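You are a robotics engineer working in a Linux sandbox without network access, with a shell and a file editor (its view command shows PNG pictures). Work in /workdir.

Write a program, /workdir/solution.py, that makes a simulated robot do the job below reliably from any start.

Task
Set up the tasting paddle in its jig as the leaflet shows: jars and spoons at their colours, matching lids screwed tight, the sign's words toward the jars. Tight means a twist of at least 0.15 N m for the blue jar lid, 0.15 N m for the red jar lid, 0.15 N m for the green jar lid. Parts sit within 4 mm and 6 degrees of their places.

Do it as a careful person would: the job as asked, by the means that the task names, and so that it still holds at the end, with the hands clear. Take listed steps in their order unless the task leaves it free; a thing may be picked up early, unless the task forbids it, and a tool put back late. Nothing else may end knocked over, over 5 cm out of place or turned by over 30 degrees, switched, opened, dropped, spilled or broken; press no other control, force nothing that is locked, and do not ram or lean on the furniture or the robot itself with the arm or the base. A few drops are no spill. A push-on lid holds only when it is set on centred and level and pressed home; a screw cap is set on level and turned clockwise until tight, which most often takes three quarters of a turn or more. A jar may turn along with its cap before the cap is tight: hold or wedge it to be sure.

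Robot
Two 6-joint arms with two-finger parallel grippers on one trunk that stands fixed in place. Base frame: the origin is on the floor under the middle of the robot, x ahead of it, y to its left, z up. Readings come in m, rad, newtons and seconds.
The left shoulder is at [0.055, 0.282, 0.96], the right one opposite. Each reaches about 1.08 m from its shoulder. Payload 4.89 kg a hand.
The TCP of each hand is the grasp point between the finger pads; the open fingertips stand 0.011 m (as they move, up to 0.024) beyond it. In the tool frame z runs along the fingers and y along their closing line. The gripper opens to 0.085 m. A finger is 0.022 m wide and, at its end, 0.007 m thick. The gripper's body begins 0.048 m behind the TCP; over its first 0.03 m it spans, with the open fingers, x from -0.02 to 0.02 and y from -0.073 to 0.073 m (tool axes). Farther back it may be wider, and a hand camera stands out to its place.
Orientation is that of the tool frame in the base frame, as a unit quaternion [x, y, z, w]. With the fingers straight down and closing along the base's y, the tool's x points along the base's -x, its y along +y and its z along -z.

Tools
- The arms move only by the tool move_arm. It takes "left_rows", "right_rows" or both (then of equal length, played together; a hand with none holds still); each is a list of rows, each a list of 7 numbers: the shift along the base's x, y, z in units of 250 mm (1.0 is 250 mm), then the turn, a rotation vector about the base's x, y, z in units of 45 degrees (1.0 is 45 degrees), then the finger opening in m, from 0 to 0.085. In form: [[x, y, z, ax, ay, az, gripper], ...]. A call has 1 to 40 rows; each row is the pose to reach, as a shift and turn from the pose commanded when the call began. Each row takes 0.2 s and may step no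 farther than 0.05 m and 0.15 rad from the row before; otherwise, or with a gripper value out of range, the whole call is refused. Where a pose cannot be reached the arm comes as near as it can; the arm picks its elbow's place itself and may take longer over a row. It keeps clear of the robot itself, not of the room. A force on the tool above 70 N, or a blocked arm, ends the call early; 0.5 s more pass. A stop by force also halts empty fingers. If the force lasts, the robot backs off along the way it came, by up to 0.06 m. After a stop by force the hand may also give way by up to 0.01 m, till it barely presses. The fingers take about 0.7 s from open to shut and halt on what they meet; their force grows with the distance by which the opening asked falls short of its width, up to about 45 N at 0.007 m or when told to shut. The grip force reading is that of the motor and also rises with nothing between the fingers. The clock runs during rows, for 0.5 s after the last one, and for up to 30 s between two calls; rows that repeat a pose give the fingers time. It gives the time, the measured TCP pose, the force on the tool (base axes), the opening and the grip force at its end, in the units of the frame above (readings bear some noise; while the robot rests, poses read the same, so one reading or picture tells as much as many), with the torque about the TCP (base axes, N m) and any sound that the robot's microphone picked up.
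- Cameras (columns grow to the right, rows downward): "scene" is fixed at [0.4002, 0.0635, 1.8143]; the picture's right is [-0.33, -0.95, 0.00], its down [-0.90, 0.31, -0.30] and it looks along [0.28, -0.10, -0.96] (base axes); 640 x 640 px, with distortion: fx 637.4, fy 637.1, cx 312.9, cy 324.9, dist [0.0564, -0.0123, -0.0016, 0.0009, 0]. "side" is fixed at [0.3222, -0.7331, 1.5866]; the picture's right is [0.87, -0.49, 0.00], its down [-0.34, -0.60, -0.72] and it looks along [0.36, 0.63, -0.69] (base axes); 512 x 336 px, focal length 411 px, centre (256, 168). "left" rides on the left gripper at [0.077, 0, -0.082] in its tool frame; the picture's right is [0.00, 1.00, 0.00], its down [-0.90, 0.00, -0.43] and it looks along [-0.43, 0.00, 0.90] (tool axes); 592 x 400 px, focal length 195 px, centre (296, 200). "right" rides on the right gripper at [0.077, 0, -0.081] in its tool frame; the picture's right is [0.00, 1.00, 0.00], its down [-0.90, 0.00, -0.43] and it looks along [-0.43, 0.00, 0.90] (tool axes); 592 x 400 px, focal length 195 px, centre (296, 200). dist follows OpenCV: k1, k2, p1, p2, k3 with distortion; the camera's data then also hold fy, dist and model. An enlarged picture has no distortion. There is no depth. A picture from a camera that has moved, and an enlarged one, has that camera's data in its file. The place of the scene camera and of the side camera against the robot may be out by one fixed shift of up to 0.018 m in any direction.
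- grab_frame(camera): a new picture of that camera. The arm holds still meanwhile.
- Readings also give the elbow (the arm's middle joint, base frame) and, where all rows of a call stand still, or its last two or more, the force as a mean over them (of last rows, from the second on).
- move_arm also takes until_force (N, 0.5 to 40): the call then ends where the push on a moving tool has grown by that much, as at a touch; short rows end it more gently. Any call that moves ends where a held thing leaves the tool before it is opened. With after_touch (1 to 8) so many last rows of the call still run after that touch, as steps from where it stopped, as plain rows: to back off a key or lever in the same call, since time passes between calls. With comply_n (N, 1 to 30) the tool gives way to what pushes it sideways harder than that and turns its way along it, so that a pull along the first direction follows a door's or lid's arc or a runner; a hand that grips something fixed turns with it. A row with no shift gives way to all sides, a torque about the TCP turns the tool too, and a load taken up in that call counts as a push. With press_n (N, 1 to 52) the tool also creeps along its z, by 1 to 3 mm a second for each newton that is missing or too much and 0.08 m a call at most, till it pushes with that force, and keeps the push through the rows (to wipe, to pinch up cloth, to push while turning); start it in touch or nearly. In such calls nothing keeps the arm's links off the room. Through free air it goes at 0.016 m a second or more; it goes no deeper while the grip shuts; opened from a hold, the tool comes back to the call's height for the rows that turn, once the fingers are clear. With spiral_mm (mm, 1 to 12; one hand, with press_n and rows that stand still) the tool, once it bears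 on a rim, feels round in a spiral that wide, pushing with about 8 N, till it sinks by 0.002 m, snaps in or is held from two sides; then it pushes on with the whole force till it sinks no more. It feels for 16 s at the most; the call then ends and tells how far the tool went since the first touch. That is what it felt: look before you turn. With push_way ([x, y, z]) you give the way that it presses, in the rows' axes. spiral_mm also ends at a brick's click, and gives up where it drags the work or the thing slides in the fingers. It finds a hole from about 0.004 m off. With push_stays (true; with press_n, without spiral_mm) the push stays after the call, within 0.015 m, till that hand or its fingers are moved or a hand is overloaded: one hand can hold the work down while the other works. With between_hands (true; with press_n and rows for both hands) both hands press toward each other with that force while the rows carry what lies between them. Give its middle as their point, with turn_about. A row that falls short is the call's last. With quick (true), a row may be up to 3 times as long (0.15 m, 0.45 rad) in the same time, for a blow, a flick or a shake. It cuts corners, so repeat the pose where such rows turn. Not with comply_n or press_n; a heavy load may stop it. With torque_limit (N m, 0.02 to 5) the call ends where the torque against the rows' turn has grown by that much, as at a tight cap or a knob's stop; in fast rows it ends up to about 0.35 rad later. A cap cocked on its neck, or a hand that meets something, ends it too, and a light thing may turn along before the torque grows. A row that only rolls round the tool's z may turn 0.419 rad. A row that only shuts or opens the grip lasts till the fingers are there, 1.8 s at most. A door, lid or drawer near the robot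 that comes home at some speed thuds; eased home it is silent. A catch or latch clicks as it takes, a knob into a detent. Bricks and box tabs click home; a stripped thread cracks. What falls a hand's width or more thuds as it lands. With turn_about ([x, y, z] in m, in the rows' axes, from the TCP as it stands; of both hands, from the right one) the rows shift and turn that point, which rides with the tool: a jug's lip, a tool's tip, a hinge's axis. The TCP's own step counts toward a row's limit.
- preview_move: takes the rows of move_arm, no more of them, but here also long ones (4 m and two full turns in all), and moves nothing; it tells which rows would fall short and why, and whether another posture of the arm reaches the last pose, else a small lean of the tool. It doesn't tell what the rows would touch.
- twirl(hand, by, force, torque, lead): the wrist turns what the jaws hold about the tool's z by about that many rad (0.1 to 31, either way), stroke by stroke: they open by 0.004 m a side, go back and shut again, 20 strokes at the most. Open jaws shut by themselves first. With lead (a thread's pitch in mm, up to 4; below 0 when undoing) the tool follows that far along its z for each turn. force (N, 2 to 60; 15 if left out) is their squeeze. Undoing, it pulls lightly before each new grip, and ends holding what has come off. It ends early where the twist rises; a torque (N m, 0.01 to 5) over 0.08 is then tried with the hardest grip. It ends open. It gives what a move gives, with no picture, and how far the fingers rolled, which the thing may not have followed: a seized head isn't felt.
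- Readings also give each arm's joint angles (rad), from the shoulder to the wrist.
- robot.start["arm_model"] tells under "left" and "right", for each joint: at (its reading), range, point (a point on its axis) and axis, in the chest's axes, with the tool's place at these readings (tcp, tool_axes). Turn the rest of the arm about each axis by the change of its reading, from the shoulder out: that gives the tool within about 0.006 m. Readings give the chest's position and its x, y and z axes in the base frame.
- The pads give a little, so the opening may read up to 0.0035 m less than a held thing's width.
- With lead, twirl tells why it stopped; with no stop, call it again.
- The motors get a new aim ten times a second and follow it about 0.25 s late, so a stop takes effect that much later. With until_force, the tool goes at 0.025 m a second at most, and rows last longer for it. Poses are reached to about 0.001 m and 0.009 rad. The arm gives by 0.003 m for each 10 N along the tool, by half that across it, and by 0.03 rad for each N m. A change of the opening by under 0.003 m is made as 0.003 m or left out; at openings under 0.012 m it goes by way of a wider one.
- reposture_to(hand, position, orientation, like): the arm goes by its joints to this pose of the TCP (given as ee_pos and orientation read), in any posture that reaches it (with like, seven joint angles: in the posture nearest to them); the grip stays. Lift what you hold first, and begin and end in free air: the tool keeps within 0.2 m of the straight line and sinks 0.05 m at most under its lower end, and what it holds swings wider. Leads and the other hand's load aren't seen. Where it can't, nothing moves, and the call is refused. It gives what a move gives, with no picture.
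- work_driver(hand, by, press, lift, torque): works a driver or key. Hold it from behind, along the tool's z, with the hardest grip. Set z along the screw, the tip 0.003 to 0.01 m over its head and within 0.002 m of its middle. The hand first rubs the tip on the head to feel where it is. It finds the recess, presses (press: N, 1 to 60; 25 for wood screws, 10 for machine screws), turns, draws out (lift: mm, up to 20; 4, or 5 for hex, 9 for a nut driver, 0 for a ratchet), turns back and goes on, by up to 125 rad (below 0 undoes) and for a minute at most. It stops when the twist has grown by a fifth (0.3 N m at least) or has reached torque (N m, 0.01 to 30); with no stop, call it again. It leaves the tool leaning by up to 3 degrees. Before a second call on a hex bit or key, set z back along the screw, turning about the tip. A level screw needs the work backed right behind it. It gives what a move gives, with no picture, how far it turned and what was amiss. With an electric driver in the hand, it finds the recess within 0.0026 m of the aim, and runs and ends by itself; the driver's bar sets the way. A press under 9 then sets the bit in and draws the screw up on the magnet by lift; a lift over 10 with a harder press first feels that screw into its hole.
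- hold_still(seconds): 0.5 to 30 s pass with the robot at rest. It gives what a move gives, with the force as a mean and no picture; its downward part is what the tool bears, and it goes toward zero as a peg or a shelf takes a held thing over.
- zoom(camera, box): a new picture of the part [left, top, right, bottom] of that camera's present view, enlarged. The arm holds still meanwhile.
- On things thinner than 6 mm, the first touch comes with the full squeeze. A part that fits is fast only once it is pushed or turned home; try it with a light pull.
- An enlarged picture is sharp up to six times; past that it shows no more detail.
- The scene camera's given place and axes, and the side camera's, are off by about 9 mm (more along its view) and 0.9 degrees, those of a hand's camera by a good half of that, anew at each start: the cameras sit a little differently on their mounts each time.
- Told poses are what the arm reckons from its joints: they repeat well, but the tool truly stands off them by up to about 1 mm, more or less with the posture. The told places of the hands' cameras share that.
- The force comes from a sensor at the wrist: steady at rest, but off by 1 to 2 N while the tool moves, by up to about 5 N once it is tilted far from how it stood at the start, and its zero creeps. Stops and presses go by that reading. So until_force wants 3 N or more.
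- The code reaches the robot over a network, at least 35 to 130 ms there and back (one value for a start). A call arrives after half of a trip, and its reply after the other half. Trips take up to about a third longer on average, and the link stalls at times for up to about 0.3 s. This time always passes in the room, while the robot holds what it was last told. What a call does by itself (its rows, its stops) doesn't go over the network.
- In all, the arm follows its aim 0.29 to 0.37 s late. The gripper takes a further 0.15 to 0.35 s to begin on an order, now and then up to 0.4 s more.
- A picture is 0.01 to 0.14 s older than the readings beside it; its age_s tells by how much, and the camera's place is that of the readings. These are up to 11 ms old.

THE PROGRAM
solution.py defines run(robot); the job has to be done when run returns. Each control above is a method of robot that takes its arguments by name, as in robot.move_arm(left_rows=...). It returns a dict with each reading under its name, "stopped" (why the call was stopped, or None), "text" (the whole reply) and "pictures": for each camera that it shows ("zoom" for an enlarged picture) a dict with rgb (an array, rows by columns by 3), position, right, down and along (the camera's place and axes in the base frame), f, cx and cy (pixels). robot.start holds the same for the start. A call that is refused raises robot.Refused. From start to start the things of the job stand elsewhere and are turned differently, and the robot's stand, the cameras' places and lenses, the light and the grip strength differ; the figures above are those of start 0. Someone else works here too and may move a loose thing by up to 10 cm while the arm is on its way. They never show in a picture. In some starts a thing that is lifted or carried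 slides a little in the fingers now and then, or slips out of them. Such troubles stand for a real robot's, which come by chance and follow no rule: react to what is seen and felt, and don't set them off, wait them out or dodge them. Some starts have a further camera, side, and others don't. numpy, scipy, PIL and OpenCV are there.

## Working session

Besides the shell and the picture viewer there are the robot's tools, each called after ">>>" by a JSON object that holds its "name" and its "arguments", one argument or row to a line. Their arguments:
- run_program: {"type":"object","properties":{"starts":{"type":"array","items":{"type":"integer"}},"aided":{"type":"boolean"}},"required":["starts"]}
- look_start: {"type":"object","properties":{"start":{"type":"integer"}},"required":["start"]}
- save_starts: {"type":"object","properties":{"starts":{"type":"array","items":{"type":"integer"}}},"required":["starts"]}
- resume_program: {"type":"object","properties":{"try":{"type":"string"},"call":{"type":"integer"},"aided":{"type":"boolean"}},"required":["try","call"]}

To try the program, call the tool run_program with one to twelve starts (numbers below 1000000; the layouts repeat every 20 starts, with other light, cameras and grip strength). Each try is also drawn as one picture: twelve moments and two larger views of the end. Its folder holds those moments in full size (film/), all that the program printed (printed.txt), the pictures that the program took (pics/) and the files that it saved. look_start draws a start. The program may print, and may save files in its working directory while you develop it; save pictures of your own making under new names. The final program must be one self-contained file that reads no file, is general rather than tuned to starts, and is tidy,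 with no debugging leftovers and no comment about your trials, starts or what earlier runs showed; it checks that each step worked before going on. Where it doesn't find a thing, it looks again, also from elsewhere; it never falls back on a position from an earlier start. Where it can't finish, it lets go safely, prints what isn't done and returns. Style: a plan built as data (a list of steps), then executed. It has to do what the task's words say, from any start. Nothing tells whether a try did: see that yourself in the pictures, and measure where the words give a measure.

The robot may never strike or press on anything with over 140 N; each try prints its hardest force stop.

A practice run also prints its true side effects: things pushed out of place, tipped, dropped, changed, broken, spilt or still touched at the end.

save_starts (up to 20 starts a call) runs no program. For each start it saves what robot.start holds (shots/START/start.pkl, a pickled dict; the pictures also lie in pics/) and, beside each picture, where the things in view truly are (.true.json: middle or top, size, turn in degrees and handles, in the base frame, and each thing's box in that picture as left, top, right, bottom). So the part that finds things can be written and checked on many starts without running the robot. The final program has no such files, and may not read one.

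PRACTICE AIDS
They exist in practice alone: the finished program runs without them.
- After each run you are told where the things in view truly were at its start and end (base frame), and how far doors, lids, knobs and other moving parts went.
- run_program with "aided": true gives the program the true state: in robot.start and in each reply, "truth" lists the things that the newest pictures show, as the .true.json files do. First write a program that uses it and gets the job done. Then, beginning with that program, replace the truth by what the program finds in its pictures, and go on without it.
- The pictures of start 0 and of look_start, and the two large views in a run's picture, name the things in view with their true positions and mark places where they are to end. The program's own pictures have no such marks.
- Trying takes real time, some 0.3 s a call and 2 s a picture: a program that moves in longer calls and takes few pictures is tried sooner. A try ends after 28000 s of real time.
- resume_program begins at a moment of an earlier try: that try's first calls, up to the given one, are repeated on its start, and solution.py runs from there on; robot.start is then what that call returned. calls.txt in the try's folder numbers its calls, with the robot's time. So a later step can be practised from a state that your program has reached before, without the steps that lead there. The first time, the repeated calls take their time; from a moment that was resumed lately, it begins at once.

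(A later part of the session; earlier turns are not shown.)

```bash
cd /workdir; cat src/g_job.py src/h_plan.py dev_tail.py
```

```text
# ---------------------------------------------------------------- the job

APPROACH = 0.05         # how far back the hand waits before it takes a part
HOVER = 0.014           # how far over its seat's rim a part is measured
TIGHT = 0.19            # N m at the wrist as the mean of four strokes, safely above the 0.15 that a lid needs
TIGHTENING = [(11, 12), (12, 14), (12, 16), (13, 16)]      # N down and N sideways, round by round
PITCH = 0.004           # of the lids' thread, which is one turn long
ATTEMPTS = 9


class Job(Worker):
    """The steps of the plan. Each raises Trouble if it can't be done."""

    def find_paddle(self):
        for arm in self.arms:
            self.park(arm)
        for guess in self.spot_paddle():
            if guess is None:
                continue
            self.bench = Bench(guess)
            found = []
            for arm in self.arms:
                paddle = self.calibrate(arm)
                if paddle is None:
                    break
                self.bench.paddle = paddle
                found.append(paddle.pose[:3, 3])
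            else:
                paddle.pose[:3, 3] = np.mean(found, 0)
                return
            self.bench = None
        raise Trouble("the paddle was not found")

    def survey(self):
        self.search(self.bench.parts.values())

    def install(self, name):
        """Bring a part to its seat, and start over from wherever it is if that fails."""
        part, troubles = self.bench.parts[name], []
        for _ in range(ATTEMPTS):
            try:
                self.attempt(part)
            except Trouble as trouble:
                print(f"{name}: {trouble}")
                troubles.append(trouble)
                self.let_go()
            if part.seated:
                return
            if sum(isinstance(trouble, DeadEnd) for trouble in troubles) == 2:
                break
        raise Trouble(troubles[-1] if troubles else "it did not get to its seat")

    def attempt(self, part):
        """Move a part once: to its seat, or to a place from which it can be taken there."""
        self.search([part])
        if part.pose is None:
            raise DeadEnd("it was not found")
        arm = self.nearest(part.pose[:3, 3])
        if not self.measure(arm, part):
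            raise Trouble("it is no longer where it was")
        in_seat = self.bench.in_seat(part)
        if in_seat and not isinstance(part, Lid):
            return self.confirm(arm, part)
        arm, grasp, width, opening, target, direct = self.route(part, arm)
        self.grab(arm, part, grasp, width, opening)
        if not in_seat:
            self.lift(arm)
            if not direct:
                return self.put_down(arm, target)
            self.insert(arm, target)
        if isinstance(part, Lid):
            self.screw(arm)
        self.release(arm)
        return self.confirm(arm, part)

    # ---- choosing how to take a part

    def rate(self, arm, tool, width, obstacles, margins):
        """The cost of holding a part in a tool pose, and the opening with which to come or go."""
        yaw = yaw_of(tool @ inverse(pointing()))
        if abs(yaw) > 140 * DEG or tool[2, 2] > -0.45:
            return np.inf, None
        shut = obstacles.gap(carry(tool, hand_points(round(1000 * width))))
        if shut < 0.001:
            return np.inf, None
        best = np.inf, None
        for rank, margin in enumerate(margins):
            points = hand_points(round(1000 * (width + 2 * margin)))
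            gap, joints = self.room(arm, tool, obstacles, np.vstack([points, points[::3] - Z * APPROACH / 2]))
            if gap > 0.001 and arm.solve(shift(z=APPROACH) @ tool) is not None:
                cost = (rank + 0.3 * abs(yaw) + 4 * max(0.0, 0.75 - joints[3]) + 400 * max(0.0, 0.005 - gap))
                best = min(best, (cost, width + 2 * margin))
                if gap > 0.005:
                    break
        return best

    def route(self, part, preferred=None):
        """The arm, grasp, width, opening and target of a part's next move, and whether that leads to its seat."""
        seat = part.seat(self.bench.paddle)
        obstacles = self.bench.obstacles(part)
        for direct in (True, False):
            best, choice = np.inf, None
            for target, arm in product([seat] if direct else self.free_spots(part)[:2], self.arms):
                for width, cost, grasps in part.grasps():
                    cost += 0 if preferred in (None, arm) else 3
                    if cost >= best or direct and isinstance(part, Lid) and tilt_of(grasps[0] @ pointing()) > 0.01:
                        continue
                    taking, opening, grasp = min(((*self.rate(arm, part.pose @ each, width, obstacles, (0.009, 0.005)), each)
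                                                  for each in grasps), key=lambda entry: entry[0])
                    if cost + taking >= best:
                        continue
                    leaving, turned = min(((self.rate(arm, each @ grasp, width, obstacles, (0.005,))[0], each)
                                           for each in (target @ turn(Z * angle) for angle in part.turns)),
                                          key=lambda entry: entry[0])
                    if cost + taking + leaving < best:
                        best, choice = cost + taking + leaving, (arm, grasp, width, opening, turned, direct)
            if choice:
                return choice
        raise DeadEnd("there is no way to take it")

    def free_spots(self, part):
        """Places on the board in front of the paddle where a part can stand, the best first."""
        if part.holder is not None:
            return []
        others = Solids(self.bench.bodies(part))
        row = self.bench.paddle.rows[part.colour]
        spots = [self.bench.paddle.pose @ shift(-0.135, y, BOARD + part.half_height)
                 for y in sorted(np.linspace(-0.15, 0.15, 7), key=lambda y: abs(y - row / 2))]
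        return [spot for spot in spots if others.gap(carry(spot, part.points)) > 0.025
                and length(spot[:3, 3] - part.pose[:3, 3]) > 0.03]

    # ---- taking and leaving

    def grab(self, arm, part, grasp, width, opening):
        self.park(self.other(arm))
        tool = part.pose @ grasp
        arm.set_grip(opening)
        self.travel(arm, tool @ shift(z=-APPROACH))
        self.last_look(arm, part)
        if arm.go(tool, step=0.006, until_force=6):
            arm.go(tool @ shift(z=-APPROACH), step=0.015)
            raise Trouble("the fingers met something on the way down")
        arm.set_grip(0.0)
        if abs(arm.opening - width) > min(0.005, 0.6 * width):
            arm.set_grip(opening)
            arm.go(tool @ shift(z=-APPROACH), step=0.015)
            raise Trouble("the fingers did not close on it")
        arm.load, arm.origin, part.pose = (part, inverse(grasp)), part.pose, None

    def lift(self, arm):
        up = arm.origin[:3, 2] if tilt_of(arm.origin) < 10 * DEG else Z
        arm.go(pose(up * (0.015 + arm.load[0].sink)) @ arm.goal, step=0.008)
        self.check_load(arm)

    def last_look(self, arm, part):
        """Make sure that a part still lies under the hand."""
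        view = arm.look(part.pose[:3, 3], part.half_height + 0.025)
        self.bench.screen([view], part)
        if self.bench.shown(part, view, part.pose) > 0.3:
            where, (share,) = fit_pose(part, [view], part.pose, [0.002] * 3 + [0.03] * 3, REACHES)
            if share < 0.4 or length((where - part.pose)[:2, 3]) > 0.005:
                part.lose()
                raise Trouble("it was moved")

    @staticmethod
    def check_load(arm):
        part = arm.load[0]
        if arm.opening < 0.4 * part.width:
            raise Trouble("it slipped out of the fingers")

    def release(self, arm):
        """Open the fingers and draw back, leaving the part where it is."""
        part, held = arm.load
        part.pose, arm.load = part.tidy(arm.goal @ held), None
        arm.set_grip(min(WIDE_OPEN, arm.opening + 0.011))
        arm.go(arm.goal @ shift(z=-APPROACH), step=0.012)

    def lower(self, arm, where):
        """Lower the held part to a pose, feeling for the opening if it meets a rim. Gives whether it got there."""
        def is_down():
            self.check_load(arm)
            return (arm.measured @ arm.load[1])[2, 3] - where[2, 3] < 0.0045

        arm.go(shift(z=-0.006) @ where @ inverse(arm.load[1]), step=0.0025, until_force=5)
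        for options in ({}, {"spiral_mm": 3}):
            if not is_down():
                arm.play([arm.goal] * 8, press_n=7, push_way=[0, 0, -1], **options)
        return is_down()

    def put_down(self, arm, spot):
        part, held = arm.load
        self.travel(arm, shift(z=0.012 + part.sink) @ spot @ inverse(held))
        self.lower(arm, spot)
        self.release(arm)

    def let_go(self):
        """After a trouble: put back what a hand still holds, and note where a dropped part must be."""
        for arm in self.arms:
            if arm.load is None:
                continue
            part, held = arm.load
            arm.play([arm.goal] * 3)
            try:
                self.check_load(arm)
                if arm.origin is None:
                    self.release(arm)
                else:
                    self.park(self.other(arm))
                    self.put_down(arm, arm.origin)
            except Trouble:
                if arm.opening >= 0.4 * part.width:
                    arm.go(shift(z=-0.15) @ arm.goal, step=0.004, until_force=4)
                self.release(arm)
                part.lose()

    # ---- seating

    def watch(self, arm, point):
        """Bring the other hand's camera to look at a point under this hand."""
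        witness = self.other(arm)
        ways = [-witness.sign * way for way in (0, 15, 30, -15, 45, 60)]
        for distance in (0.4, 0.47, 0.55):
            for _, tool in self.viewpoints(witness, point, ways, (55, 48, 40), distance):
                if self.try_travel(witness, tool):
                    return witness
        return None

    def measure_load(self, arm, witness):
        """Find how the part sits in the fingers, measured against the paddle."""
        part, held = arm.load
        where = arm.goal @ held
        middle = carry(where, -Z * min(part.half_height, 0.035))
        views = [arm.look(middle, 0.075)]
        if witness is not None:
            views.append(witness.look(middle, 0.075))
            views[1].hands += [carry(arm.goal, piece) for piece in hand_pieces(arm.opening)]
        for view in views:
            hands = view.hands
            view.hands = hands + part.bodies(where)
            self.bench.anchor(view)
            view.hands = hands
        self.bench.screen(views, part)
        views = [view for view in views if self.bench.shown(part, view, where) > 0.2]
        if not views:
            return
        frame = pose(where[:3, 3], arm.goal[:3, :3])
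        steps = np.arange(-7, 8) * 0.002
        shifts = box(steps, (0,), steps) @ frame[:3, :3].T
        ranked = []
        for angle in np.arange(-6, 7) * 4 * DEG:
            guess = frame @ turn(Y * angle) @ inverse(frame) @ where
            scores = sum(contrast(view, part, guess, shifts) for view in views)
            ranked.append((scores.max() - 0.3 * abs(angle), pose(shifts[scores.argmax()]) @ guess))
        ranked.sort(key=lambda entry: -entry[0])
        fits = [fit_pose(part, views, guess, (0.004, 0.002, 0.004, 0.015, 0.06, 0.01), REACHES, pose(guess[:3, 3], frame[:3, :3]))
                for guess in [where] + [guess for _, guess in ranked[:2]]]
        where, shares = max(fits, key=lambda fit: sum(fit[1]))
        if np.mean(shares) > 0.5:
            arm.load = part, inverse(arm.goal) @ where

    def line_up(self, arm, seat):
        """Hold the part just over its seat, as the cameras see it. Gives the seat, turned as the part is."""
        part = arm.load[0]
        hover = shift(z=part.sink + HOVER + (0.008 if isinstance(part, Lid) else 0))
        self.travel(arm, hover @ seat @ inverse(arm.load[1]))
        self.check_load(arm)
        witness = self.watch(arm, carry(hover @ seat, -Z * part.half_height))
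        for _ in range(4):
            self.measure_load(arm, witness)
            if len(part.turns) > 1:
                seat = seat @ turn(Z * yaw_of(inverse(seat) @ arm.goal @ arm.load[1]))
            tool = hover @ seat @ inverse(arm.load[1])
            change = inverse(arm.goal) @ tool
            arm.go(tool, step=0.004)
            self.check_load(arm)
            if length(change[:3, 3]) < 0.004 and length(rotation_vector(change)) < 3 * DEG:
                break
        self.park(self.other(arm))
        if not np.allclose(arm.goal, tool, atol=1e-3):
            arm.go(tool, step=0.004)
        return seat

    def insert(self, arm, seat):
        for _ in range(3):
            seat = self.line_up(arm, seat)
            above = arm.goal[2, 3]
            if self.lower(arm, seat):
                return
            arm.go(shift(z=above - arm.goal[2, 3]) @ arm.goal, step=0.006)
        raise Trouble("it did not go into its seat")

    def screw(self, arm):
        """Run the lid down under a light push, then wedge the jar against its recess and tighten."""
        part, held = arm.load
        middle = (arm.goal @ held)[:3, 3]
        arm.origin = None
        axis, seated = pose(middle), arm.measured[2, 3] - PITCH

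        def regrip(yaw, height):
            arm.set_grip(part.width + 0.011)
            arm.go(shift(*middle[:2], height) @ pointing(yaw), step=0.01)
            arm.set_grip(0.0)
            self.check_load(arm)

        def stroke(angle, step, press, aside=0.0):
            arm.play([axis @ turn(-Z * angle * t) @ inverse(axis) @ arm.goal @ shift(y=aside * t)
                      for t in np.linspace(0, 1, int(angle / step) + 3)[1:]], press_n=press)

        left = 360 * DEG
        while left > 30 * DEG:
            if left < 360 * DEG:
                regrip(min(125 * DEG, left - 60 * DEG), seated + PITCH * left / (360 * DEG))
            angle = min(yaw_of(arm.goal @ pointing()) + 125 * DEG, left)
            stroke(angle, 0.14, 5)
            left -= angle
        for press, wedge in TIGHTENING:
            regrip(60 * DEG, seated)
            stroke(0, 1, press, 0.0004 * wedge)
            twists = []
            while len(twists) < 9 and arm.goal[2, 3] > seated - 0.008:
                missing = wedge + arm.read("ft_force") @ arm.goal[:3, 1]
                stroke(14 * DEG, 0.06, press, np.clip(0.0003 * missing, -0.001, 0.001))
                twists.append(arm.read("wrist_torque")[2])
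                if len(twists) >= 5 and np.mean(twists[-4:]) > TIGHT:
                    arm.go(shift(*middle[:2], arm.goal[2, 3] + 0.002) @ pose(axes=arm.goal[:3, :3]), step=0.002)
                    return
        raise Trouble("it did not get tight")

    def confirm(self, arm, part):
        """Look whether a part sits in its seat."""
        def seat():
            return part.seat(self.bench.paddle) @ shift(z=-PITCH if isinstance(part, Lid) else 0)

        part.pose = seat()
        views = self.look_twice(arm, part.pose[:3, 3] + Z * 0.005, 0.08, 0.28, 0, part)
        if not views:
            raise Trouble("there is no view of its seat")
        self.bench.follow(views)
        for view in views:
            self.bench.anchor(view)
        part.pose = seat()
        self.bench.screen(views, part)
        where, shares = fit_pose(part, views, part.pose, [0.003] * 3 + [0.05] * 3, REACHES)
        off = (where - part.pose)[:3, 3]
        part.seated = np.mean(shares) > 0.5 and length(off) < 0.004 and off[2] < 0.0022 and tilt_of(where) < 5 * DEG
        if not part.seated:
            raise Trouble("it does not sit in its seat")

    def clear_hands(self):
        for arm in self.arms:
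            self.park(arm)


# ---------------------------------------------------------------- the plan

# What to call a step, the Job's method, its arguments, and the steps that it needs.
PLAN = [("find the paddle", Job.find_paddle, (), ()),
        ("find the parts", Job.survey, (), ("find the paddle",)),
        *[(f"{colour} jar", Job.install, (f"{colour} jar",), ("find the parts",)) for colour in ("blue", "red", "green")],
        *[(f"{colour} lid", Job.install, (f"{colour} lid",), (f"{colour} jar",)) for colour in ("blue", "red", "green")],
        *[(f"{colour} spoon", Job.install, (f"{colour} spoon",), ("find the parts",)) for colour in ("blue", "red", "green")],
        ("sign", Job.install, ("sign",), ("find the parts",)),
        ("clear the hands", Job.clear_hands, (), ())]


def run(robot):
    job, undone = Job(robot), {}
    for name, action, arguments, needs in PLAN:
        if any(need in undone for need in needs):
            undone[name] = "an earlier step failed"
            continue
        try:
            action(job, *arguments)
        except (Trouble, robot.Refused) as trouble:
            undone[name] = trouble
    for name, reason in undone.items():
        print(f"Not done: {name} ({reason}).")
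    if not undone:
        print("The paddle is set up.")


# ---- development only
import pickle, time, traceback, builtins
np.set_printoptions(precision=4, suppress=True, linewidth=200)
TRUTH, STATE = {}, {"n": 0, "t": 0, "job": None}
TN = {'jar': '%s sample jar', 'lid': '%s jar lid', 'spoon': '%s tasting spoon'}
def tname(p): return 'tasting sign' if p.name == 'sign' else TN[p.name.split()[1]] % p.colour
LOG = open("log.txt", "w")
def log(*a): builtins.print(f"[{STATE['n']} {STATE['t']:.0f}]", *a, file=LOG, flush=True)
def print(*a): log("##", *a); builtins.print(f"[{STATE['n']}]", str(a[0])[:110])
def mm(v): return (np.asarray(v) * 1e3).round(1)
def err(part, where):
    t = TRUTH.get(tname(part))
    if t is None or where is None: return None if where is None else (where[:3, 3].round(4), round(tilt_of(where) / DEG, 1))
    return f"{where[:3,3].round(3)} err {mm(where[:3,3]-t['centre'])} tilt {tilt_of(where)/DEG:.1f}/{t['tilt']}"
class Spy:
    def __init__(s, r): s.r, s.start, s.Refused = r, r.start, r.Refused
    def __getattr__(s, k):
        def call(**kw):
            STATE["n"] += 1
            r = getattr(s.r, k)(**kw)
            STATE["t"] = r.get("t", STATE["t"])
            for t in r.get("truth") or []: TRUTH[t["name"]] = t
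            if k == "preview_move":
                if "every row" not in r["text"]: log("  preview", r["text"][:170])
                return r
            if r.get("stopped") or r.get("sound") or "push_way" in kw or "spiral_mm" in kw: log("  !", k, {a: b for a, b in kw.items() if 'rows' not in a}, (r.get("stopped") or '')[:75], r.get("sound") or '', [l for l in r["text"].split("\n") if 'spiral' in l or 'felt' in l or 'touch' in l][:1] if "spiral_mm" in kw else '')
            return r
        return call
def wrap(cls, name, after=None, before=None):
    f = getattr(cls, name)
    def g(self, *a, **k):
        if before: before(self, *a)
        r = f(self, *a, **k)
        if after: after(self, r, *a)
        return r
    setattr(cls, name, g)
def _look(arm, view, *a):
    view.n = STATE["n"]
    ok, jpg = cv2.imencode('.png', view.rgb[..., ::-1])
    b = STATE["job"].bench
    d = {k: v for k, v in view.__dict__.items() if k not in ('rgb', 'maps', 'screen')}
    d.update(png=jpg.tobytes(), side=arm.side, truth=dict(TRUTH), goals=[a.goal for a in STATE["job"].arms], opens=[a.opening for a in STATE["job"].arms],
             loads=[a.load and (a.load[0].name, a.load[1]) for a in STATE["job"].arms],
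             bench=b and dict(paddle=b.paddle.pose, rows=b.paddle.rows, holders=dict(b.holders), parts={n: (p.pose, p.seated) for n, p in b.parts.items()}))
    pickle.dump(d, open(f"v{STATE['n']:03d}.pkl", "wb"))
wrap(Arm, "look", _look)
wrap(Worker, "calibrate", lambda s, r, arm: log("calib", arm.side, r and r.pose[:3, 3], r and round(yaw_of(r.pose) / DEG, 2), mm(arm.mount_error[:3, 3]), arm.white))
wrap(Bench, "settle", lambda s, r, part, where: log("  at", part.name, err(part, where)))
wrap(Job, "route", lambda s, r, part, *a: log("route", part.name, r[0].side, "lean", round(tilt_of(r[1] @ pointing()) / DEG), "pick yaw", round(yaw_of(part.pose @ r[1] @ pointing()) / DEG), "place yaw", round(yaw_of(r[4] @ r[1] @ pointing()) / DEG), "open", round(r[3], 3), "direct" if r[5] else "relay"))
wrap(Job, "watch", lambda s, r, *a: log("  witness", r and r.side, r and r.goal[:3, 3], r and round(yaw_of(r.goal @ pointing()) / DEG)))
def _ml0(s, arm, w): STATE["held"] = arm.load[1]
def _ml(s, r, arm, w):
    d = arm.load[1] @ inverse(STATE["held"])
    log("  held", arm.load[0].name, "shift", mm(arm.load[1][:3, 3] - STATE["held"][:3, 3]), "rot", (rotation_vector(d) / DEG).round(1), err(arm.load[0], arm.goal @ arm.load[1]), STATE.get("shares"))
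wrap(Job, "measure_load", _ml, _ml0)
_fp = fit_pose
def fit_pose(model, views, *a, **k):
    r = _fp(model, views, *a, **k)
    STATE["shares"] = np.round(r[1], 2)
    if isinstance(model, Paddle): STATE.setdefault("anch", []).append(f"{mm((r[0]-a[0])[:3,3])} {np.round(r[1],2)}")
    elif traceback.extract_stack(limit=2)[0].name == "confirm": log("confirm", model.name, mm((r[0]-a[0])[:3,3]), round(tilt_of(r[0])/DEG,1), STATE["shares"], err(model, r[0]))
    return r
def _an(s, r, v): log("    anchor", getattr(v, "n", ""), STATE["anch"][-1])
wrap(Bench, "anchor", _an)
wrap(Job, "last_look", lambda s, r, arm, part: log("  last look", STATE.get("shares")))
wrap(Job, "lower", lambda s, r, arm, seat: log("  lowered", r, mm((arm.measured @ arm.load[1])[:3, 3] - seat[:3, 3]), arm.read("ft_force")))
def _cf0(s, arm, part): pass
def _fo(s, r, v): log("    follow", STATE["anch"][-1], s.paddle.pose[:3, 3])
wrap(Bench, "follow", _fo)
def _play(arm, r, poses):
    if r == "the arm fell short": log("  SHORT", arm.side, poses[-1][:3, 3], arm.measured[:3, 3])
    if STATE.get("screw"): log("    stroke", len(poses), round(yaw_of(arm.goal @ pointing()) / DEG), arm.measured[:3, 3], arm.read("ft_force"), arm.read("wrist_torque")[2], round(arm.opening, 4))
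wrap(Arm, "play", _play)
def _sc1(s, r, arm): STATE["screw"] = False
wrap(Job, "screw", _sc1, lambda s, arm: STATE.update(screw=True))
wrap(Job, "let_go", None, lambda s: STATE.update(screw=False))
_ji = Job.__init__
def _init(s, robot): _ji(s, robot); STATE["job"] = s
Job.__init__ = _init
_run = run
def run(robot):
    for t in robot.start.get("truth") or []: TRUTH[t["name"]] = t
    t0 = time.time()
    try: _run(Spy(robot))
    except Exception: log(traceback.format_exc()); builtins.print(traceback.format_exc()[-500:])
    log("real", round(time.time() - t0), "cpu", round(time.process_time()))

def restore(robot, rundir, start_no, n):
    import glob, os
    st = pickle.load(open(f"/workdir/shots/{start_no % 20}/start.pkl", "rb"))
    now = robot.start
    files = [f for f in sorted(glob.glob(f"/workdir/runs/{rundir}/v[0-9]*.pkl")) if int(os.path.basename(f)[1:-4]) <= n]
    ds = [pickle.load(open(f, "rb")) for f in files]
    spy = Spy(robot); spy.start = st
    job = Job(spy); STATE["n"] = n
    b = ds[-1]["bench"]; job.bench = B = Bench(Paddle(b["paddle"].copy(), list(b["rows"]))); B.holders = dict(b["holders"])
    for k, (p, s) in b["parts"].items(): B.parts[k].pose, B.parts[k].seated = p, s
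    for i, arm in enumerate(job.arms):
        d = [d for d in ds if d["side"] == arm.side][-1]
        arm.mount = inverse(d["goals"][i]) @ d["told"]; arm.mount_error = inverse(d["told"]) @ d["pose"]; arm.white = d["white"]
        arm.reading = now; arm.goal = arm.measured
        ld = ds[-1]["loads"][i]
        arm.load = ld and (B.parts[ld[0]], ld[1]); arm.grip = 0.0 if ld else min(arm.opening, .085)
    return job
```

```bash
cd /workdir; cat src/c_view.py; cat lg.sh build.sh t11.py t16.py
```

```text
# ---------------------------------------------------------------- pictures

COLOUR_LEVELS = {"blue": 0.17, "red": 0.45, "green": 0.09}      # from here on a pixel shows the colour
RANGES = {"blue": (-0.2, 0.55), "red": (-0.1, 0.85), "green": (-0.35, 0.5), "amber": (-0.1, 0.8)}


class View:
    """A picture with its camera's pose and lens, and maps of how well each pixel shows a colour."""

    def __init__(self, picture, mount_error=None, white=(1.0, 1.0, 1.0)):
        self.rgb, self.white = picture["rgb"], np.float32(white)
        self.size = np.array(self.rgb.shape[1::-1])
        axes = np.stack([picture[name] for name in ("right", "down", "along")], 1)
        self.told = pose(picture["position"], Rotation.from_matrix(axes).as_matrix())
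        self.pose = self.told if mount_error is None else self.told @ mount_error
        self.focal = np.array([picture["f"], picture.get("fy") or picture["f"]], float)
        self.centre = np.array([picture["cx"], picture["cy"]], float) - 0.5
        self.dist = picture.get("dist")
        self.hands = []
        self.screen = None
        self.maps = {}

    @property
    def eye(self):
        return self.pose[:3, 3]

    def pixels(self, local):
        """Where points given in the camera's frame show."""
        flat = local[..., :2] / np.maximum(local[..., 2:], 1e-3)
        if self.dist is not None:
            k1, k2, p1, p2, k3 = self.dist
            x, y = np.moveaxis(np.clip(flat, -1.5, 1.5), -1, 0)
            r2 = x * x + y * y
            radial = 1 + r2 * (k1 + r2 * (k2 + r2 * k3))
            flat = np.stack([x * radial + 2 * p1 * x * y + p2 * (r2 + 2 * x * x),
                             y * radial + p1 * (r2 + 2 * y * y) + 2 * p2 * x * y], -1)
        return flat * self.focal + self.centre

    def project(self, points):
        return self.pixels(carry(inverse(self.pose), points))

    def on_level(self, pixels, height):
        """The points at a height that pixels look at."""
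        wanted = np.asarray(pixels, float)
        local = np.concatenate([(wanted - self.centre) / self.focal, np.ones(wanted.shape[:-1] + (1,))], -1)
        for _ in range(4):
            local[..., :2] += (wanted - self.pixels(local)) / self.focal
        rays = local @ self.pose[:3, :3].T
        return self.eye + rays * ((height - self.eye[2]) / np.minimum(rays[..., 2:], -1e-3))

    def frames(self, pixels):
        return np.all((pixels >= 1) & (pixels <= self.size - 2), -1)

    def sees(self, points):
        seen = self.frames(self.project(points))
        return seen if self.screen is None else seen & ~self.screen.hide(self.eye, points)

    def map(self, name):
        """Maps built from ratios of the colour channels, so that shadows leave them nearly alone."""
        if not self.maps:
            smooth = cv2.GaussianBlur(self.rgb.astype(np.float32) / self.white, (0, 0), 0.8)
            red, green, blue = cv2.split(np.log(smooth + 8))
            hues = {"blue": np.minimum(blue - red, 2 * (blue - green)),
                    "green": np.minimum(green - red, 2 * (green - blue)),
                    "red": red - green - np.maximum(green - blue, 0),
                    "amber": np.minimum(green - blue, 2 * (red - green))}
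            self.maps = {hue: np.clip(values, *RANGES[hue]) for hue, values in hues.items()}
            self.maps["dark"] = -(red + green + blue) / 3
        return self.maps[name]

    def sample(self, name, pixels):
        return cv2.remap(self.map(name), pixels.astype(np.float32), None, cv2.INTER_LINEAR,
                         borderMode=cv2.BORDER_REPLICATE)

    def blobs(self, colour, height, known=None):
        """The middle pixel and the area (m2) of each patch of a colour that the known solids don't cover."""
        mask = cv2.GaussianBlur(self.map(colour), (0, 0), 1.0) > COLOUR_LEVELS[colour]
        if known is not None:
            for first in range(0, len(rows), 5000):
                r, c = rows[first:first + 5000], columns[first:first + 5000]
                mask[r, c] = ~known.hide(self.eye, self.on_level(np.stack([c, r], 1), height - 0.03), 0.004)
        scale = length(self.on_level(self.size / 2, height) - self.eye) / self.focal[0]
        kernel = np.ones((2 * int(0.002 / scale) + 3,) * 2, np.uint8)
        mask = cv2.morphologyEx(mask.astype(np.uint8), cv2.MORPH_CLOSE, kernel)
        _, _, sizes, middles = cv2.connectedComponentsWithStats(mask)
        depths = carry(inverse(self.pose), self.on_level(middles[1:], height))[:, 2]
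        areas = sizes[1:, cv2.CC_STAT_AREA] * (depths / self.focal[0]) ** 2
        return [(middles[1 + k], areas[k]) for k in np.argsort(-areas) if areas[k] > 4e-5]


class Outline:
    """Points along a thing's edges, with the edge's direction, the way out, and the map that drops there."""

    def __init__(self):
        self.channels = np.zeros(0, "U6")
        self.points = self.along = self.outward = np.zeros((0, 3))

    def add(self, channel, points, along, outward):
        self.channels = np.append(self.channels, [channel] * len(points))
        self.points = np.vstack([self.points, points])
        self.along = np.vstack([self.along, np.broadcast_to(along, points.shape)])
        self.outward = np.vstack([self.outward, np.broadcast_to(outward, points.shape)])

    def segment(self, channel, start, end, outward, spacing=0.003):
        start, end = np.array(start, float), np.array(end, float)
        count = max(2, round(length(end - start) / spacing))
        parts = (np.arange(count) + 1) / (count + 1)
        self.add(channel, start + np.outer(parts, end - start), unit(end - start), outward)

    def rectangle(self, channel, middle, half_a, half_b):
        for along, out in ((half_a, half_b), (half_a, -half_b), (half_b, half_a), (half_b, -half_a)):
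            self.segment(channel, middle + out - along, middle + out + along, unit(out))

    def arc(self, channel, radius, height, angles, outward):
        """outward: the radial and the axial part of the way out."""
        radial = ring(1, 0, angles)
        self.add(channel, ring(radius, height, angles), np.cross(Z, radial), outward[0] * radial + outward[1] * Z)

    def flanks(self, channel, radius, low, high, eye):
        """The two straight edges with which a cylinder shows to the eye."""
        facing, half = facing_side(radius, eye)
        for point in ring(radius, 0, np.array([facing - half, facing + half])):
            self.segment(channel, point + Z * low, point + Z * high, unit(point), 0.002)


def facing_side(radius, eye):
    """The middle and half the width, as angles, of a cylinder's side that faces the eye."""
    return np.arctan2(eye[1], eye[0]), np.arccos(radius / max(length(eye[:2]), radius))


def trace(view, outline, placed):
    """The outline's points in sight: their maps, places, pixels, ways out in the picture and m per pixel."""
    seen = view.sees(carry(view.pose @ placed, outline.points))
    local = carry(placed, outline.points[seen])
    spots = view.pixels(local)
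    tangents, ways_out = (view.pixels(local + 1e-4 * way[seen] @ placed[:3, :3].T) - spots
                          for way in (outline.along, outline.outward))
    normals = tangents[:, ::-1] * [1, -1] / np.maximum(np.linalg.norm(tangents, axis=1, keepdims=True), 1e-9)
    normals *= np.where(np.sum(normals * ways_out, 1) < 0, -1, 1)[:, None]
    return outline.channels[seen], outline.points[seen], spots, normals, np.maximum(local[:, 2], 0.02) / view.focal[0]


def contrast(view, model, where, shifts):
    """For each shift of a thing from a pose, how much more of its colour lies inside its outline than outside."""
    placed = inverse(view.pose) @ where
    channels, _, spots, normals, scales = trace(view, model.outline(inverse(placed)[:3, 3]), placed)
    moves = view.project(where[:3, 3] + shifts) - view.project(where[:3, 3])
    across = normals * 0.002 / scales[:, None]
    total = np.zeros(len(shifts))
    for channel in set(channels):
        inside, outside = (view.sample(channel, (spots + way)[channels == channel][:, None] + moves) for way in (-across, across))
        total += (inside - outside).sum(0) / RANGES[channel][1]
    return total / max(len(spots), 20)


def match_edges(view, outline, placed, reach):
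    """For each outline point in sight, the edge found within reach (m) across it."""
    channels, points, spots, normals, scales = trace(view, outline, placed)
    span = max(3.0, reach * view.focal[0] / max(placed[2, 3], 0.05))
    steps = np.arange(-int(span) - 2, int(span) + 3)
    lines = spots[:, None] + steps[:, None] * normals[:, None]
    profiles = np.zeros(lines.shape[:2])
    for channel in set(channels):
        profiles[channels == channel] = view.sample(channel, lines[channels == channel])
    drops = (profiles[:, :-4] + profiles[:, 1:-3] - profiles[:, 3:-1] - profiles[:, 4:]) / 2
    steps = steps[2:-2]
    merit = np.minimum(drops, 0.3 + 0.3 * drops) * np.exp(-(steps / span) ** 2)
    best = np.clip(np.argmax(merit, 1), 1, len(steps) - 2)
    before, peak, after = (drops[np.arange(len(best)), best + k] for k in (-1, 0, 1))
    offsets = steps[best] + np.clip((after - before) / np.maximum(2 * (2 * peak - before - after), 1e-6), -1, 1)
    return {"points": points, "targets": spots + offsets[:, None] * normals, "normals": normals,
            "scales": scales, "weights": np.clip((peak - 0.04) / 0.12, 0, 1)}


def fit_edges(views, outline_for, placing, spreads, reaches):
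    """Fit a model's edges to pictures, in each of which all edges may also lie a little too far out or in.

    placing(numbers) gives the model's pose in each view's camera frame, and spreads how far each number may
    be from zero. Gives the numbers, and for each view the share of the points in sight that met an edge.
    """
    count = len(spreads)
    spreads = np.r_[spreads, [0.15 / view.focal[0] for view in views]]
    numbers = np.zeros(len(spreads))

    def misses(trial):
        return [np.sum((view.pixels(carry(placed, m["points"])) - m["targets"]) * m["normals"], 1) * m["scales"] + swell
                for view, placed, m, swell in zip(views, placing(trial[:count]), matches, trial[count:])]

    for reach in reaches:
        matches = [match_edges(view, outline_for(inverse(placed)[:3, 3]), placed, reach)
                   for view, placed in zip(views, placing(numbers[:count]))]
        trust = np.concatenate([m["weights"] for m in matches])
        now = np.concatenate(misses(numbers))
        slopes = np.stack([np.concatenate(misses(numbers + 1e-6 * e)) - now for e in np.eye(len(numbers))], 1) / 1e-6
        for limit in (1.2 * reach, 0.9 * reach, 0.7 * reach, 0.5 * reach):
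            weights = trust * np.clip(1 - (now / limit) ** 2, 0, 1) ** 2 / (0.7 * reach) ** 2
            step = -np.linalg.solve(slopes.T @ (slopes * weights[:, None]) + np.diag(spreads ** -2),
                                    slopes.T @ (weights * now) + numbers / spreads ** 2)
            numbers, now = numbers + step, now + slopes @ step
    met = [(np.abs(miss) < np.maximum(0.0006, m["scales"])) & (m["weights"] > 0.25) for miss, m in zip(misses(numbers), matches)]
    return numbers[:count], [each.sum() / max(len(each), 20) for each in met]
#!/bin/bash
# lg.sh run : short log
grep -v -E "anchor|stroke|follow|witness|until_force|  at |last look|calib" /workdir/runs/$1/log.txt | cut -c1-${2:-150}
#!/bin/bash
cd /workdir
if [ "$1" = final ]; then cat src/*.py > solution.py; else cat src/*.py dev_tail.py $1 > solution.py; fi
python -c "import ast;ast.parse(open('solution.py').read())" && wc -l solution.py
from dv import *
class R: pass
def job_of(run,s,n):
    r=R(); r.start=pickle.load(open(f'/workdir/shots/{s%20}/start.pkl','rb')); j=Job(r); v=vs(run,[n])[0]; j.bench=bench_of(v)
    for a,g in zip(j.arms,v.goals): a.goal=g
    return j,v
if __name__=='__main__':
  for run,s in (('014_start7',7),('014_start0',0)):
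    for n in vlist(run):
        j,v=job_of(run,s,n) if n==vlist(run)[0] else (j,vs(run,[n])[0])
        i=int(v.side=='right')
        e=inverse(v.goals[i]@j.arms[i].mount)@v.told
        d=(v.told@inverse(j.arms[i].mount)-v.goals[i])[:3,3]
        if length(d)>.0015: print(run,n,v.side,v.goals[i][:3,3],(d*1e3).round(1),(rotation_vector(e)/DEG).round(1), (lambda q: q is not None and q[3].round(2))(j.arms[i].solve(v.goals[i])))
        if n>330: break
from t11 import *
j,v=job_of('014_start7',7,242); j.bench.parts['green lid'].seated=True
B=j.bench
arm=j.arms[1]
def raw(arm,target):
        joints = arm.model["at"].copy()
        joints[6] = joints[0] + yaw_of(target @ inverse(pointing()))
        for _ in range(60):
            tool, points, axes = arm.forward(joints)
            miss = np.r_[target[:3, 3] - tool[:3, 3], rotation_vector(target @ inverse(tool))]
            if length(miss) < 5e-4: return _,joints.round(2)
            jacobian = np.vstack([np.cross(axes, tool[:3, 3] - points).T, axes.T])[:, FREE_JOINTS]
            step = np.linalg.solve(jacobian.T @ jacobian + 1e-4 * np.eye(6), jacobian.T @ miss)
            joints[FREE_JOINTS] += step * min(1.0, 0.6 / np.abs(step).max())
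            joints[3] = max(joints[3], 0.15)
        return 'short',round(length(miss[:3])*1e3)
print(arm.model['range'],arm.model['at'])
for name in ('blue spoon','green spoon'):
    part=B.parts[name]; seat=part.seat(B.paddle); obs=B.obstacles(part); print(name,part.pose[:3,3],seat[:3,3])
    for lean in (0,10,20,30,40,50):
            for yaw in (90,):
                g=part.grasp(yaw*DEG,lean*DEG,part.width,part.lowest); out=[]
                for T in (part.pose,seat):
                    tool=T@g; out.append(raw(arm,tool))
                print('  ',arm.side,lean,yaw,out)
```

```bash
cd /workdir; grep -n -B12 -A6 "blue spoon: " runs/016_start2/log.txt | cut -c1-230 | head -60
```

```text
149-[336 704]     stroke 6 18 [0.7926 0.0494 0.8191] [ -3.1 -11.6  12.8] 0.32 0.0456
150-[337 706]     stroke 6 4 [0.7932 0.0501 0.8192] [ -5.  -11.5  11. ] 0.32 0.0456
151-[338 708]     stroke 6 -10 [0.7975 0.0495 0.8193] [ -0.4 -14.2  11.9] 0.25 0.0452
152-[339 710]     stroke 8 -10 [0.7962 0.0481 0.8189] [6.1 3.4 5.5] -0.02 0.0452
153-[347 723]     follow [-1.3  1.1 -0.1] [0.78 0.8 ] [0.8096 0.125  0.7745]
154-[347 723]     anchor 344 [-0.8  0.9 -0.8] [0.8]
155-[347 723]     anchor 347 [-0.7  0.9 -1.5] [0.99]
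156-[347 723] confirm green lid [-0.7  0.2  0.2] 2.6 [1.   0.98] [0.793 0.047 0.806] err [-0.3 -1.8  0.7] tilt 2.6/0
157-[353 731]   at blue spoon [ 0.862 -0.194  0.798] err [-1.4 -0.4  1.1] tilt 2.3/3
158-[353 731] route blue spoon right lean 30 pick yaw -89 place yaw -90 open 0.024 direct
159-[357 740]   last look [1.]
160-[361 747]   preview right hand would fall short: row 28, 29, 30 (row 28: joint 3 at its end (1 is at the shoulder); short by 0.011 m and 0.0 rad; another posture of the arm reaches the last 
161:[361 747] ## blue spoon: the right arm found no way
162-[365 754]   ! move_arm {'until_force': 5} stopped in row 18 (right hand): the force on the tool changed by as much as  
163-[365 754]   lowered True [ 0.7 -0.1  0.1] [ 1.1 -0.6  3. ]
164-[373 771]   at blue spoon [ 0.861 -0.194  0.798] err [-1.6 -0.2  1. ] tilt 2.4/3
165-[373 771] route blue spoon right lean 30 pick yaw -89 place yaw -90 open 0.024 direct
166-[377 780]   last look [1.]
167-[381 787]   preview right hand would fall short: row 28, 29, 30 (row 28: joint 3 at its end (1 is at the shoulder); short by 0.01 m and 0.0 rad; another posture of the arm reaches the last p
168:[381 787] ## blue spoon: the right arm found no way
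169-[385 794]   ! move_arm {'until_force': 5} stopped in row 17 (right hand): the force on the tool changed by as much as  
170-[385 794]   lowered True [ 0.3  0.1 -0.6] [ 1.7 -0.6  2.1]
171-[393 811]   at blue spoon [ 0.861 -0.195  0.798] err [-1.6  0.2  1. ] tilt 2.7/3
172-[393 811] route blue spoon right lean 30 pick yaw -89 place yaw -90 open 0.024 direct
173-[397 819]   last look [1.]
174-[401 826]   preview right hand would fall short: row 28, 29, 30 (row 28: joint 3 at its end (1 is at the shoulder); short by 0.012 m and 0.0 rad; another posture of the arm reaches the last 
175:[401 826] ## blue spoon: the right arm found no way
176-[405 834]   ! move_arm {'until_force': 5} stopped in row 17 (right hand): the force on the tool changed by as much as  
177-[405 834]   lowered True [ 0.3 -0.3  0.1] [ 1.9 -0.8  1.7]
178-[413 850]   at blue spoon [ 0.861 -0.195  0.798] err [-1.1  0.2  1. ] tilt 3.1/3
179-[413 850] route blue spoon right lean 30 pick yaw -88 place yaw -90 open 0.024 direct
180-[417 859]   last look [1.]
181-[421 866]   preview right hand would fall short: row 28, 29, 30 (row 28: joint 3 at its end (1 is at the shoulder); short by 0.011 m and 0.0 rad; another posture of the arm reaches the last 
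182:[421 866] ## blue spoon: the right arm found no way
183-[425 872]   ! move_arm {'until_force': 5} stopped in row 9 (right hand): the force on the tool changed by as much as   
184-[426 874]   ! move_arm {'press_n': 7, 'push_way': [0, 0, -1]}   
185-[427 878]   ! move_arm {'press_n': 7, 'push_way': [0, 0, -1], 'spiral_mm': 3} stopped in row 8 (right hand): it sank and bears again, or is held from two  ['the right tool went since the first touch: [0.0008, -0.0006, -0.016]'
186-[427 878]   lowered True [ 0.7 -0.   0.2] [ 1.  -0.5  1.8]
187-[435 894]   at blue spoon [ 0.86  -0.195  0.798] err [-1.7  0.2  1.3] tilt 4.0/4
188-[435 894] route blue spoon right lean 30 pick yaw -88 place yaw -90 open 0.024 direct
189-[439 903]   last look [1.]
190-[443 910]   preview right hand would fall short: row 28, 29, 30 (row 28: joint 3 at its end (1 is at the shoulder); short by 0.01 m and 0.0 rad; another posture of the arm reaches the last p
191:[443 910] ## blue spoon: the right arm found no way
192-[447 917]   ! move_arm {'until_force': 5} stopped in row 17 (right hand): the force on the tool changed by as much as  
193-[447 917]   lowered True [1.3 0.1 0.6] [ 1.8 -1.1  2.2]
194-[455 934]   at blue spoon [ 0.86  -0.195  0.798] err [-1.5 -0.6  0.8] tilt 4.1/4
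195-[455 934] route blue spoon right lean 30 pick yaw -88 place yaw -90 open 0.024 direct
196-[459 942]   last look [1.]
197-[463 949]   preview right hand would fall short: row 28, 29, 30 (row 28: joint 3 at its end (1 is at the shoulder); short by 0.01 m and 0.0 rad; another posture of the arm reaches the last p
198:[463 949] ## blue spoon: the right arm found no way
199-[467 956]   ! move_arm {'until_force': 5} stopped in row 17 (right hand): the force on the tool changed by as much as  
200-[467 956]   lowered True [ 0.7 -0.1 -0.3] [ 1.  -0.9  1.9]
201-[475 973]   at blue spoon [ 0.86  -0.194  0.798] err [-1.7  0.3  1.1] tilt 4.1/4
202-[475 973] route blue spoon right lean 30 pick yaw -88 place yaw -90 open 0.024 direct
203-[479 981]   last look [1.]
204-[483 988]   preview right hand would fall short: row 28, 29, 30 (row 28: joint 3 at its end (1 is at the shoulder); short by 0.009 m and 0.0 rad; another posture of the arm reaches the last 
205:[483 988] ## blue spoon: the right arm found no way
206-[487 995]   ! move_arm {'until_force': 5} stopped in row 17 (right hand): the force on the tool changed by as much as  
207-[487 995]   lowered True [0.5 0.5 0.1] [ 1.2 -0.7  1.5]
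208-[495 1012]   at blue spoon [ 0.86  -0.194  0.798] err [-1.7  0.3  0.7] tilt 4.3/5
```

```bash
cd /workdir; grep -E "route|##|preview" runs/016_start7/log.txt | cut -c1-200 | awk '!s[substr($0,index($0,"]"),60)]++' | head -50; ls runs/016_start7/v*.pkl | wc -l; cat dv.py | head -40
```

```text
[64 125] route blue jar left lean 0 pick yaw 0 place yaw 0 open 0.062 direct
[97 187] route red jar left lean 0 pick yaw 1 place yaw 0 open 0.062 direct
[129 247] route green jar left lean 10 pick yaw 0 place yaw -15 open 0.062 direct
[164 333] route blue lid left lean 0 pick yaw -1 place yaw 0 open 0.064 direct
[218 459] route red lid right lean 0 pick yaw 0 place yaw 0 open 0.064 relay
[238 506] route red lid left lean 0 pick yaw 0 place yaw 0 open 0.064 direct
[287 620] route green lid right lean 0 pick yaw 0 place yaw 0 open 0.064 direct
[334 729] route blue spoon right lean 30 pick yaw -88 place yaw -90 open 0.024 direct
[342 745]   preview right hand would fall short: row 29 (row 29: joint 3 at its end (1 is at the shoulder); short by 0.006 m and 0.0 rad; another posture of the arm reaches the last pose)
[342 745] ## blue spoon: the right arm found no way
[374 812] route blue spoon right lean 30 pick yaw -87 place yaw -90 open 0.024 direct
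[382 828]   preview right hand would fall short: row 28, 29, 30 (row 28: joint 3 at its end (1 is at the shoulder); short by 0.011 m and 0.0 rad; another posture of the arm reaches the last 
[422 910]   preview right hand would fall short: row 28, 29 (row 28: joint 3 at its end (1 is at the shoulder); short by 0.009 m and 0.0 rad; another posture of the arm reaches the last pose
[516 1106] route red spoon right lean 10 pick yaw 90 place yaw 90 open 0.024 direct
[524 1123]   preview right hand would fall short: row 16, 17, 18, 19, 20, 21, 22 (row 16: joint 3 at its end (1 is at the shoulder); short by 0.019 m and 0.017 rad; another posture of the arm
[524 1123] ## red spoon: the right arm found no way
[536 1144] route red spoon right lean 10 pick yaw -90 place yaw -90 open 0.024 direct
[556 1183] route red spoon right lean 10 pick yaw 89 place yaw 90 open 0.024 direct
[576 1220] route red spoon right lean 10 pick yaw -89 place yaw -90 open 0.024 direct
[697 1460] route green spoon right lean 0 pick yaw -90 place yaw -90 open 0.024 direct
[705 1474]   preview right hand would fall short: row 17, 18, 19 (row 17: joint 3 at its end (1 is at the shoulder); short by 0.019 m and 0.017 rad; another posture of the arm reaches the las
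[705 1474] ## green spoon: the right arm found no way
[765 1589]   preview right hand would fall short: row 16, 17, 18, 19 (row 16: joint 3 at its end (1 is at the shoulder); short by 0.007 m and 0.0 rad; another posture of the arm reaches the l
[879 1806] ## sign: there is no way to take it
[887 1821] ## Not done: blue spoon (the right arm found no way).
[887 1821] ## Not done: red spoon (the right arm found no way).
[887 1821] ## Not done: green spoon (the right arm found no way).
[887 1821] ## Not done: sign (there is no way to take it).
147
import os; os.environ["OMP_NUM_THREADS"]=os.environ["OPENBLAS_NUM_THREADS"]="1"
import glob,pickle,os,sys
from PIL import Image
exec(''.join(open(f).read() for f in sorted(glob.glob('/workdir/src/*.py'))))
np.set_printoptions(precision=4,suppress=True,linewidth=200)
from vis import sheet,pk
def draw(view,outline,T,col=(255,255,0),im=None,r=1):
    im=view.rgb.copy() if im is None else im
    if len(outline.points)==0: return im
    p=carry(T,outline.points)
    for u,ok in zip(view.project(p),view.sees(p)):
        if abs(u).max()<3000: cv2.circle(im,(int(round(u[0]*8)),int(round(u[1]*8))),r*8,col if ok else (255,0,255),-1,cv2.LINE_AA,3)
    return im
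def rectv(view,T,xs,ys,res):
    A,B=np.meshgrid(np.arange(xs[1],xs[0],-res)-res/2,np.arange(ys[1],ys[0],-res)-res/2,indexing='ij')
    uv=view.project(carry(T,np.stack([A,B,0*A],-1))).astype(np.float32)
    return cv2.remap(view.rgb,uv,None,cv2.INTER_CUBIC),view.frames(uv)
DS=['008_start0','008_start7','009_start2','009_start4','009_start12','009_start19']
cv2.setNumThreads(1)
def loadv(path):
    d=pickle.load(open(path,'rb'));v=View.__new__(View);v.__dict__.update(d);v.maps={};v.screen=None
    v.rgb=cv2.imdecode(np.frombuffer(d['png'],np.uint8),1)[...,::-1].copy();return v
def bench_of(v):
    b=v.bench;B=Bench(Paddle(b['paddle'].copy(),list(b['rows'])));B.holders=dict(b['holders'])
    for n,(p,s) in b['parts'].items(): B.parts[n].pose,B.parts[n].seated=p,s
    return B
def vs(run,ns): return [loadv(f'/workdir/runs/{run}/v{n:03d}.pkl') for n in ns]
def vlist(run): return sorted(int(os.path.basename(f)[1:-4]) for f in glob.glob(f'/workdir/runs/{run}/v[0-9]*.pkl'))
def vsheet(run,ns,out='/workdir/tmp/a.png',cols=4,scale=.64):
    ims=[]
    for n,v in zip(ns,vs(run,ns)):
        im=v.rgb.copy();cv2.putText(im,f'{n} {v.side}',(5,24),0,.8,(255,255,0),2);ims.append(im)
    sheet(ims,out,cols,scale)
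```

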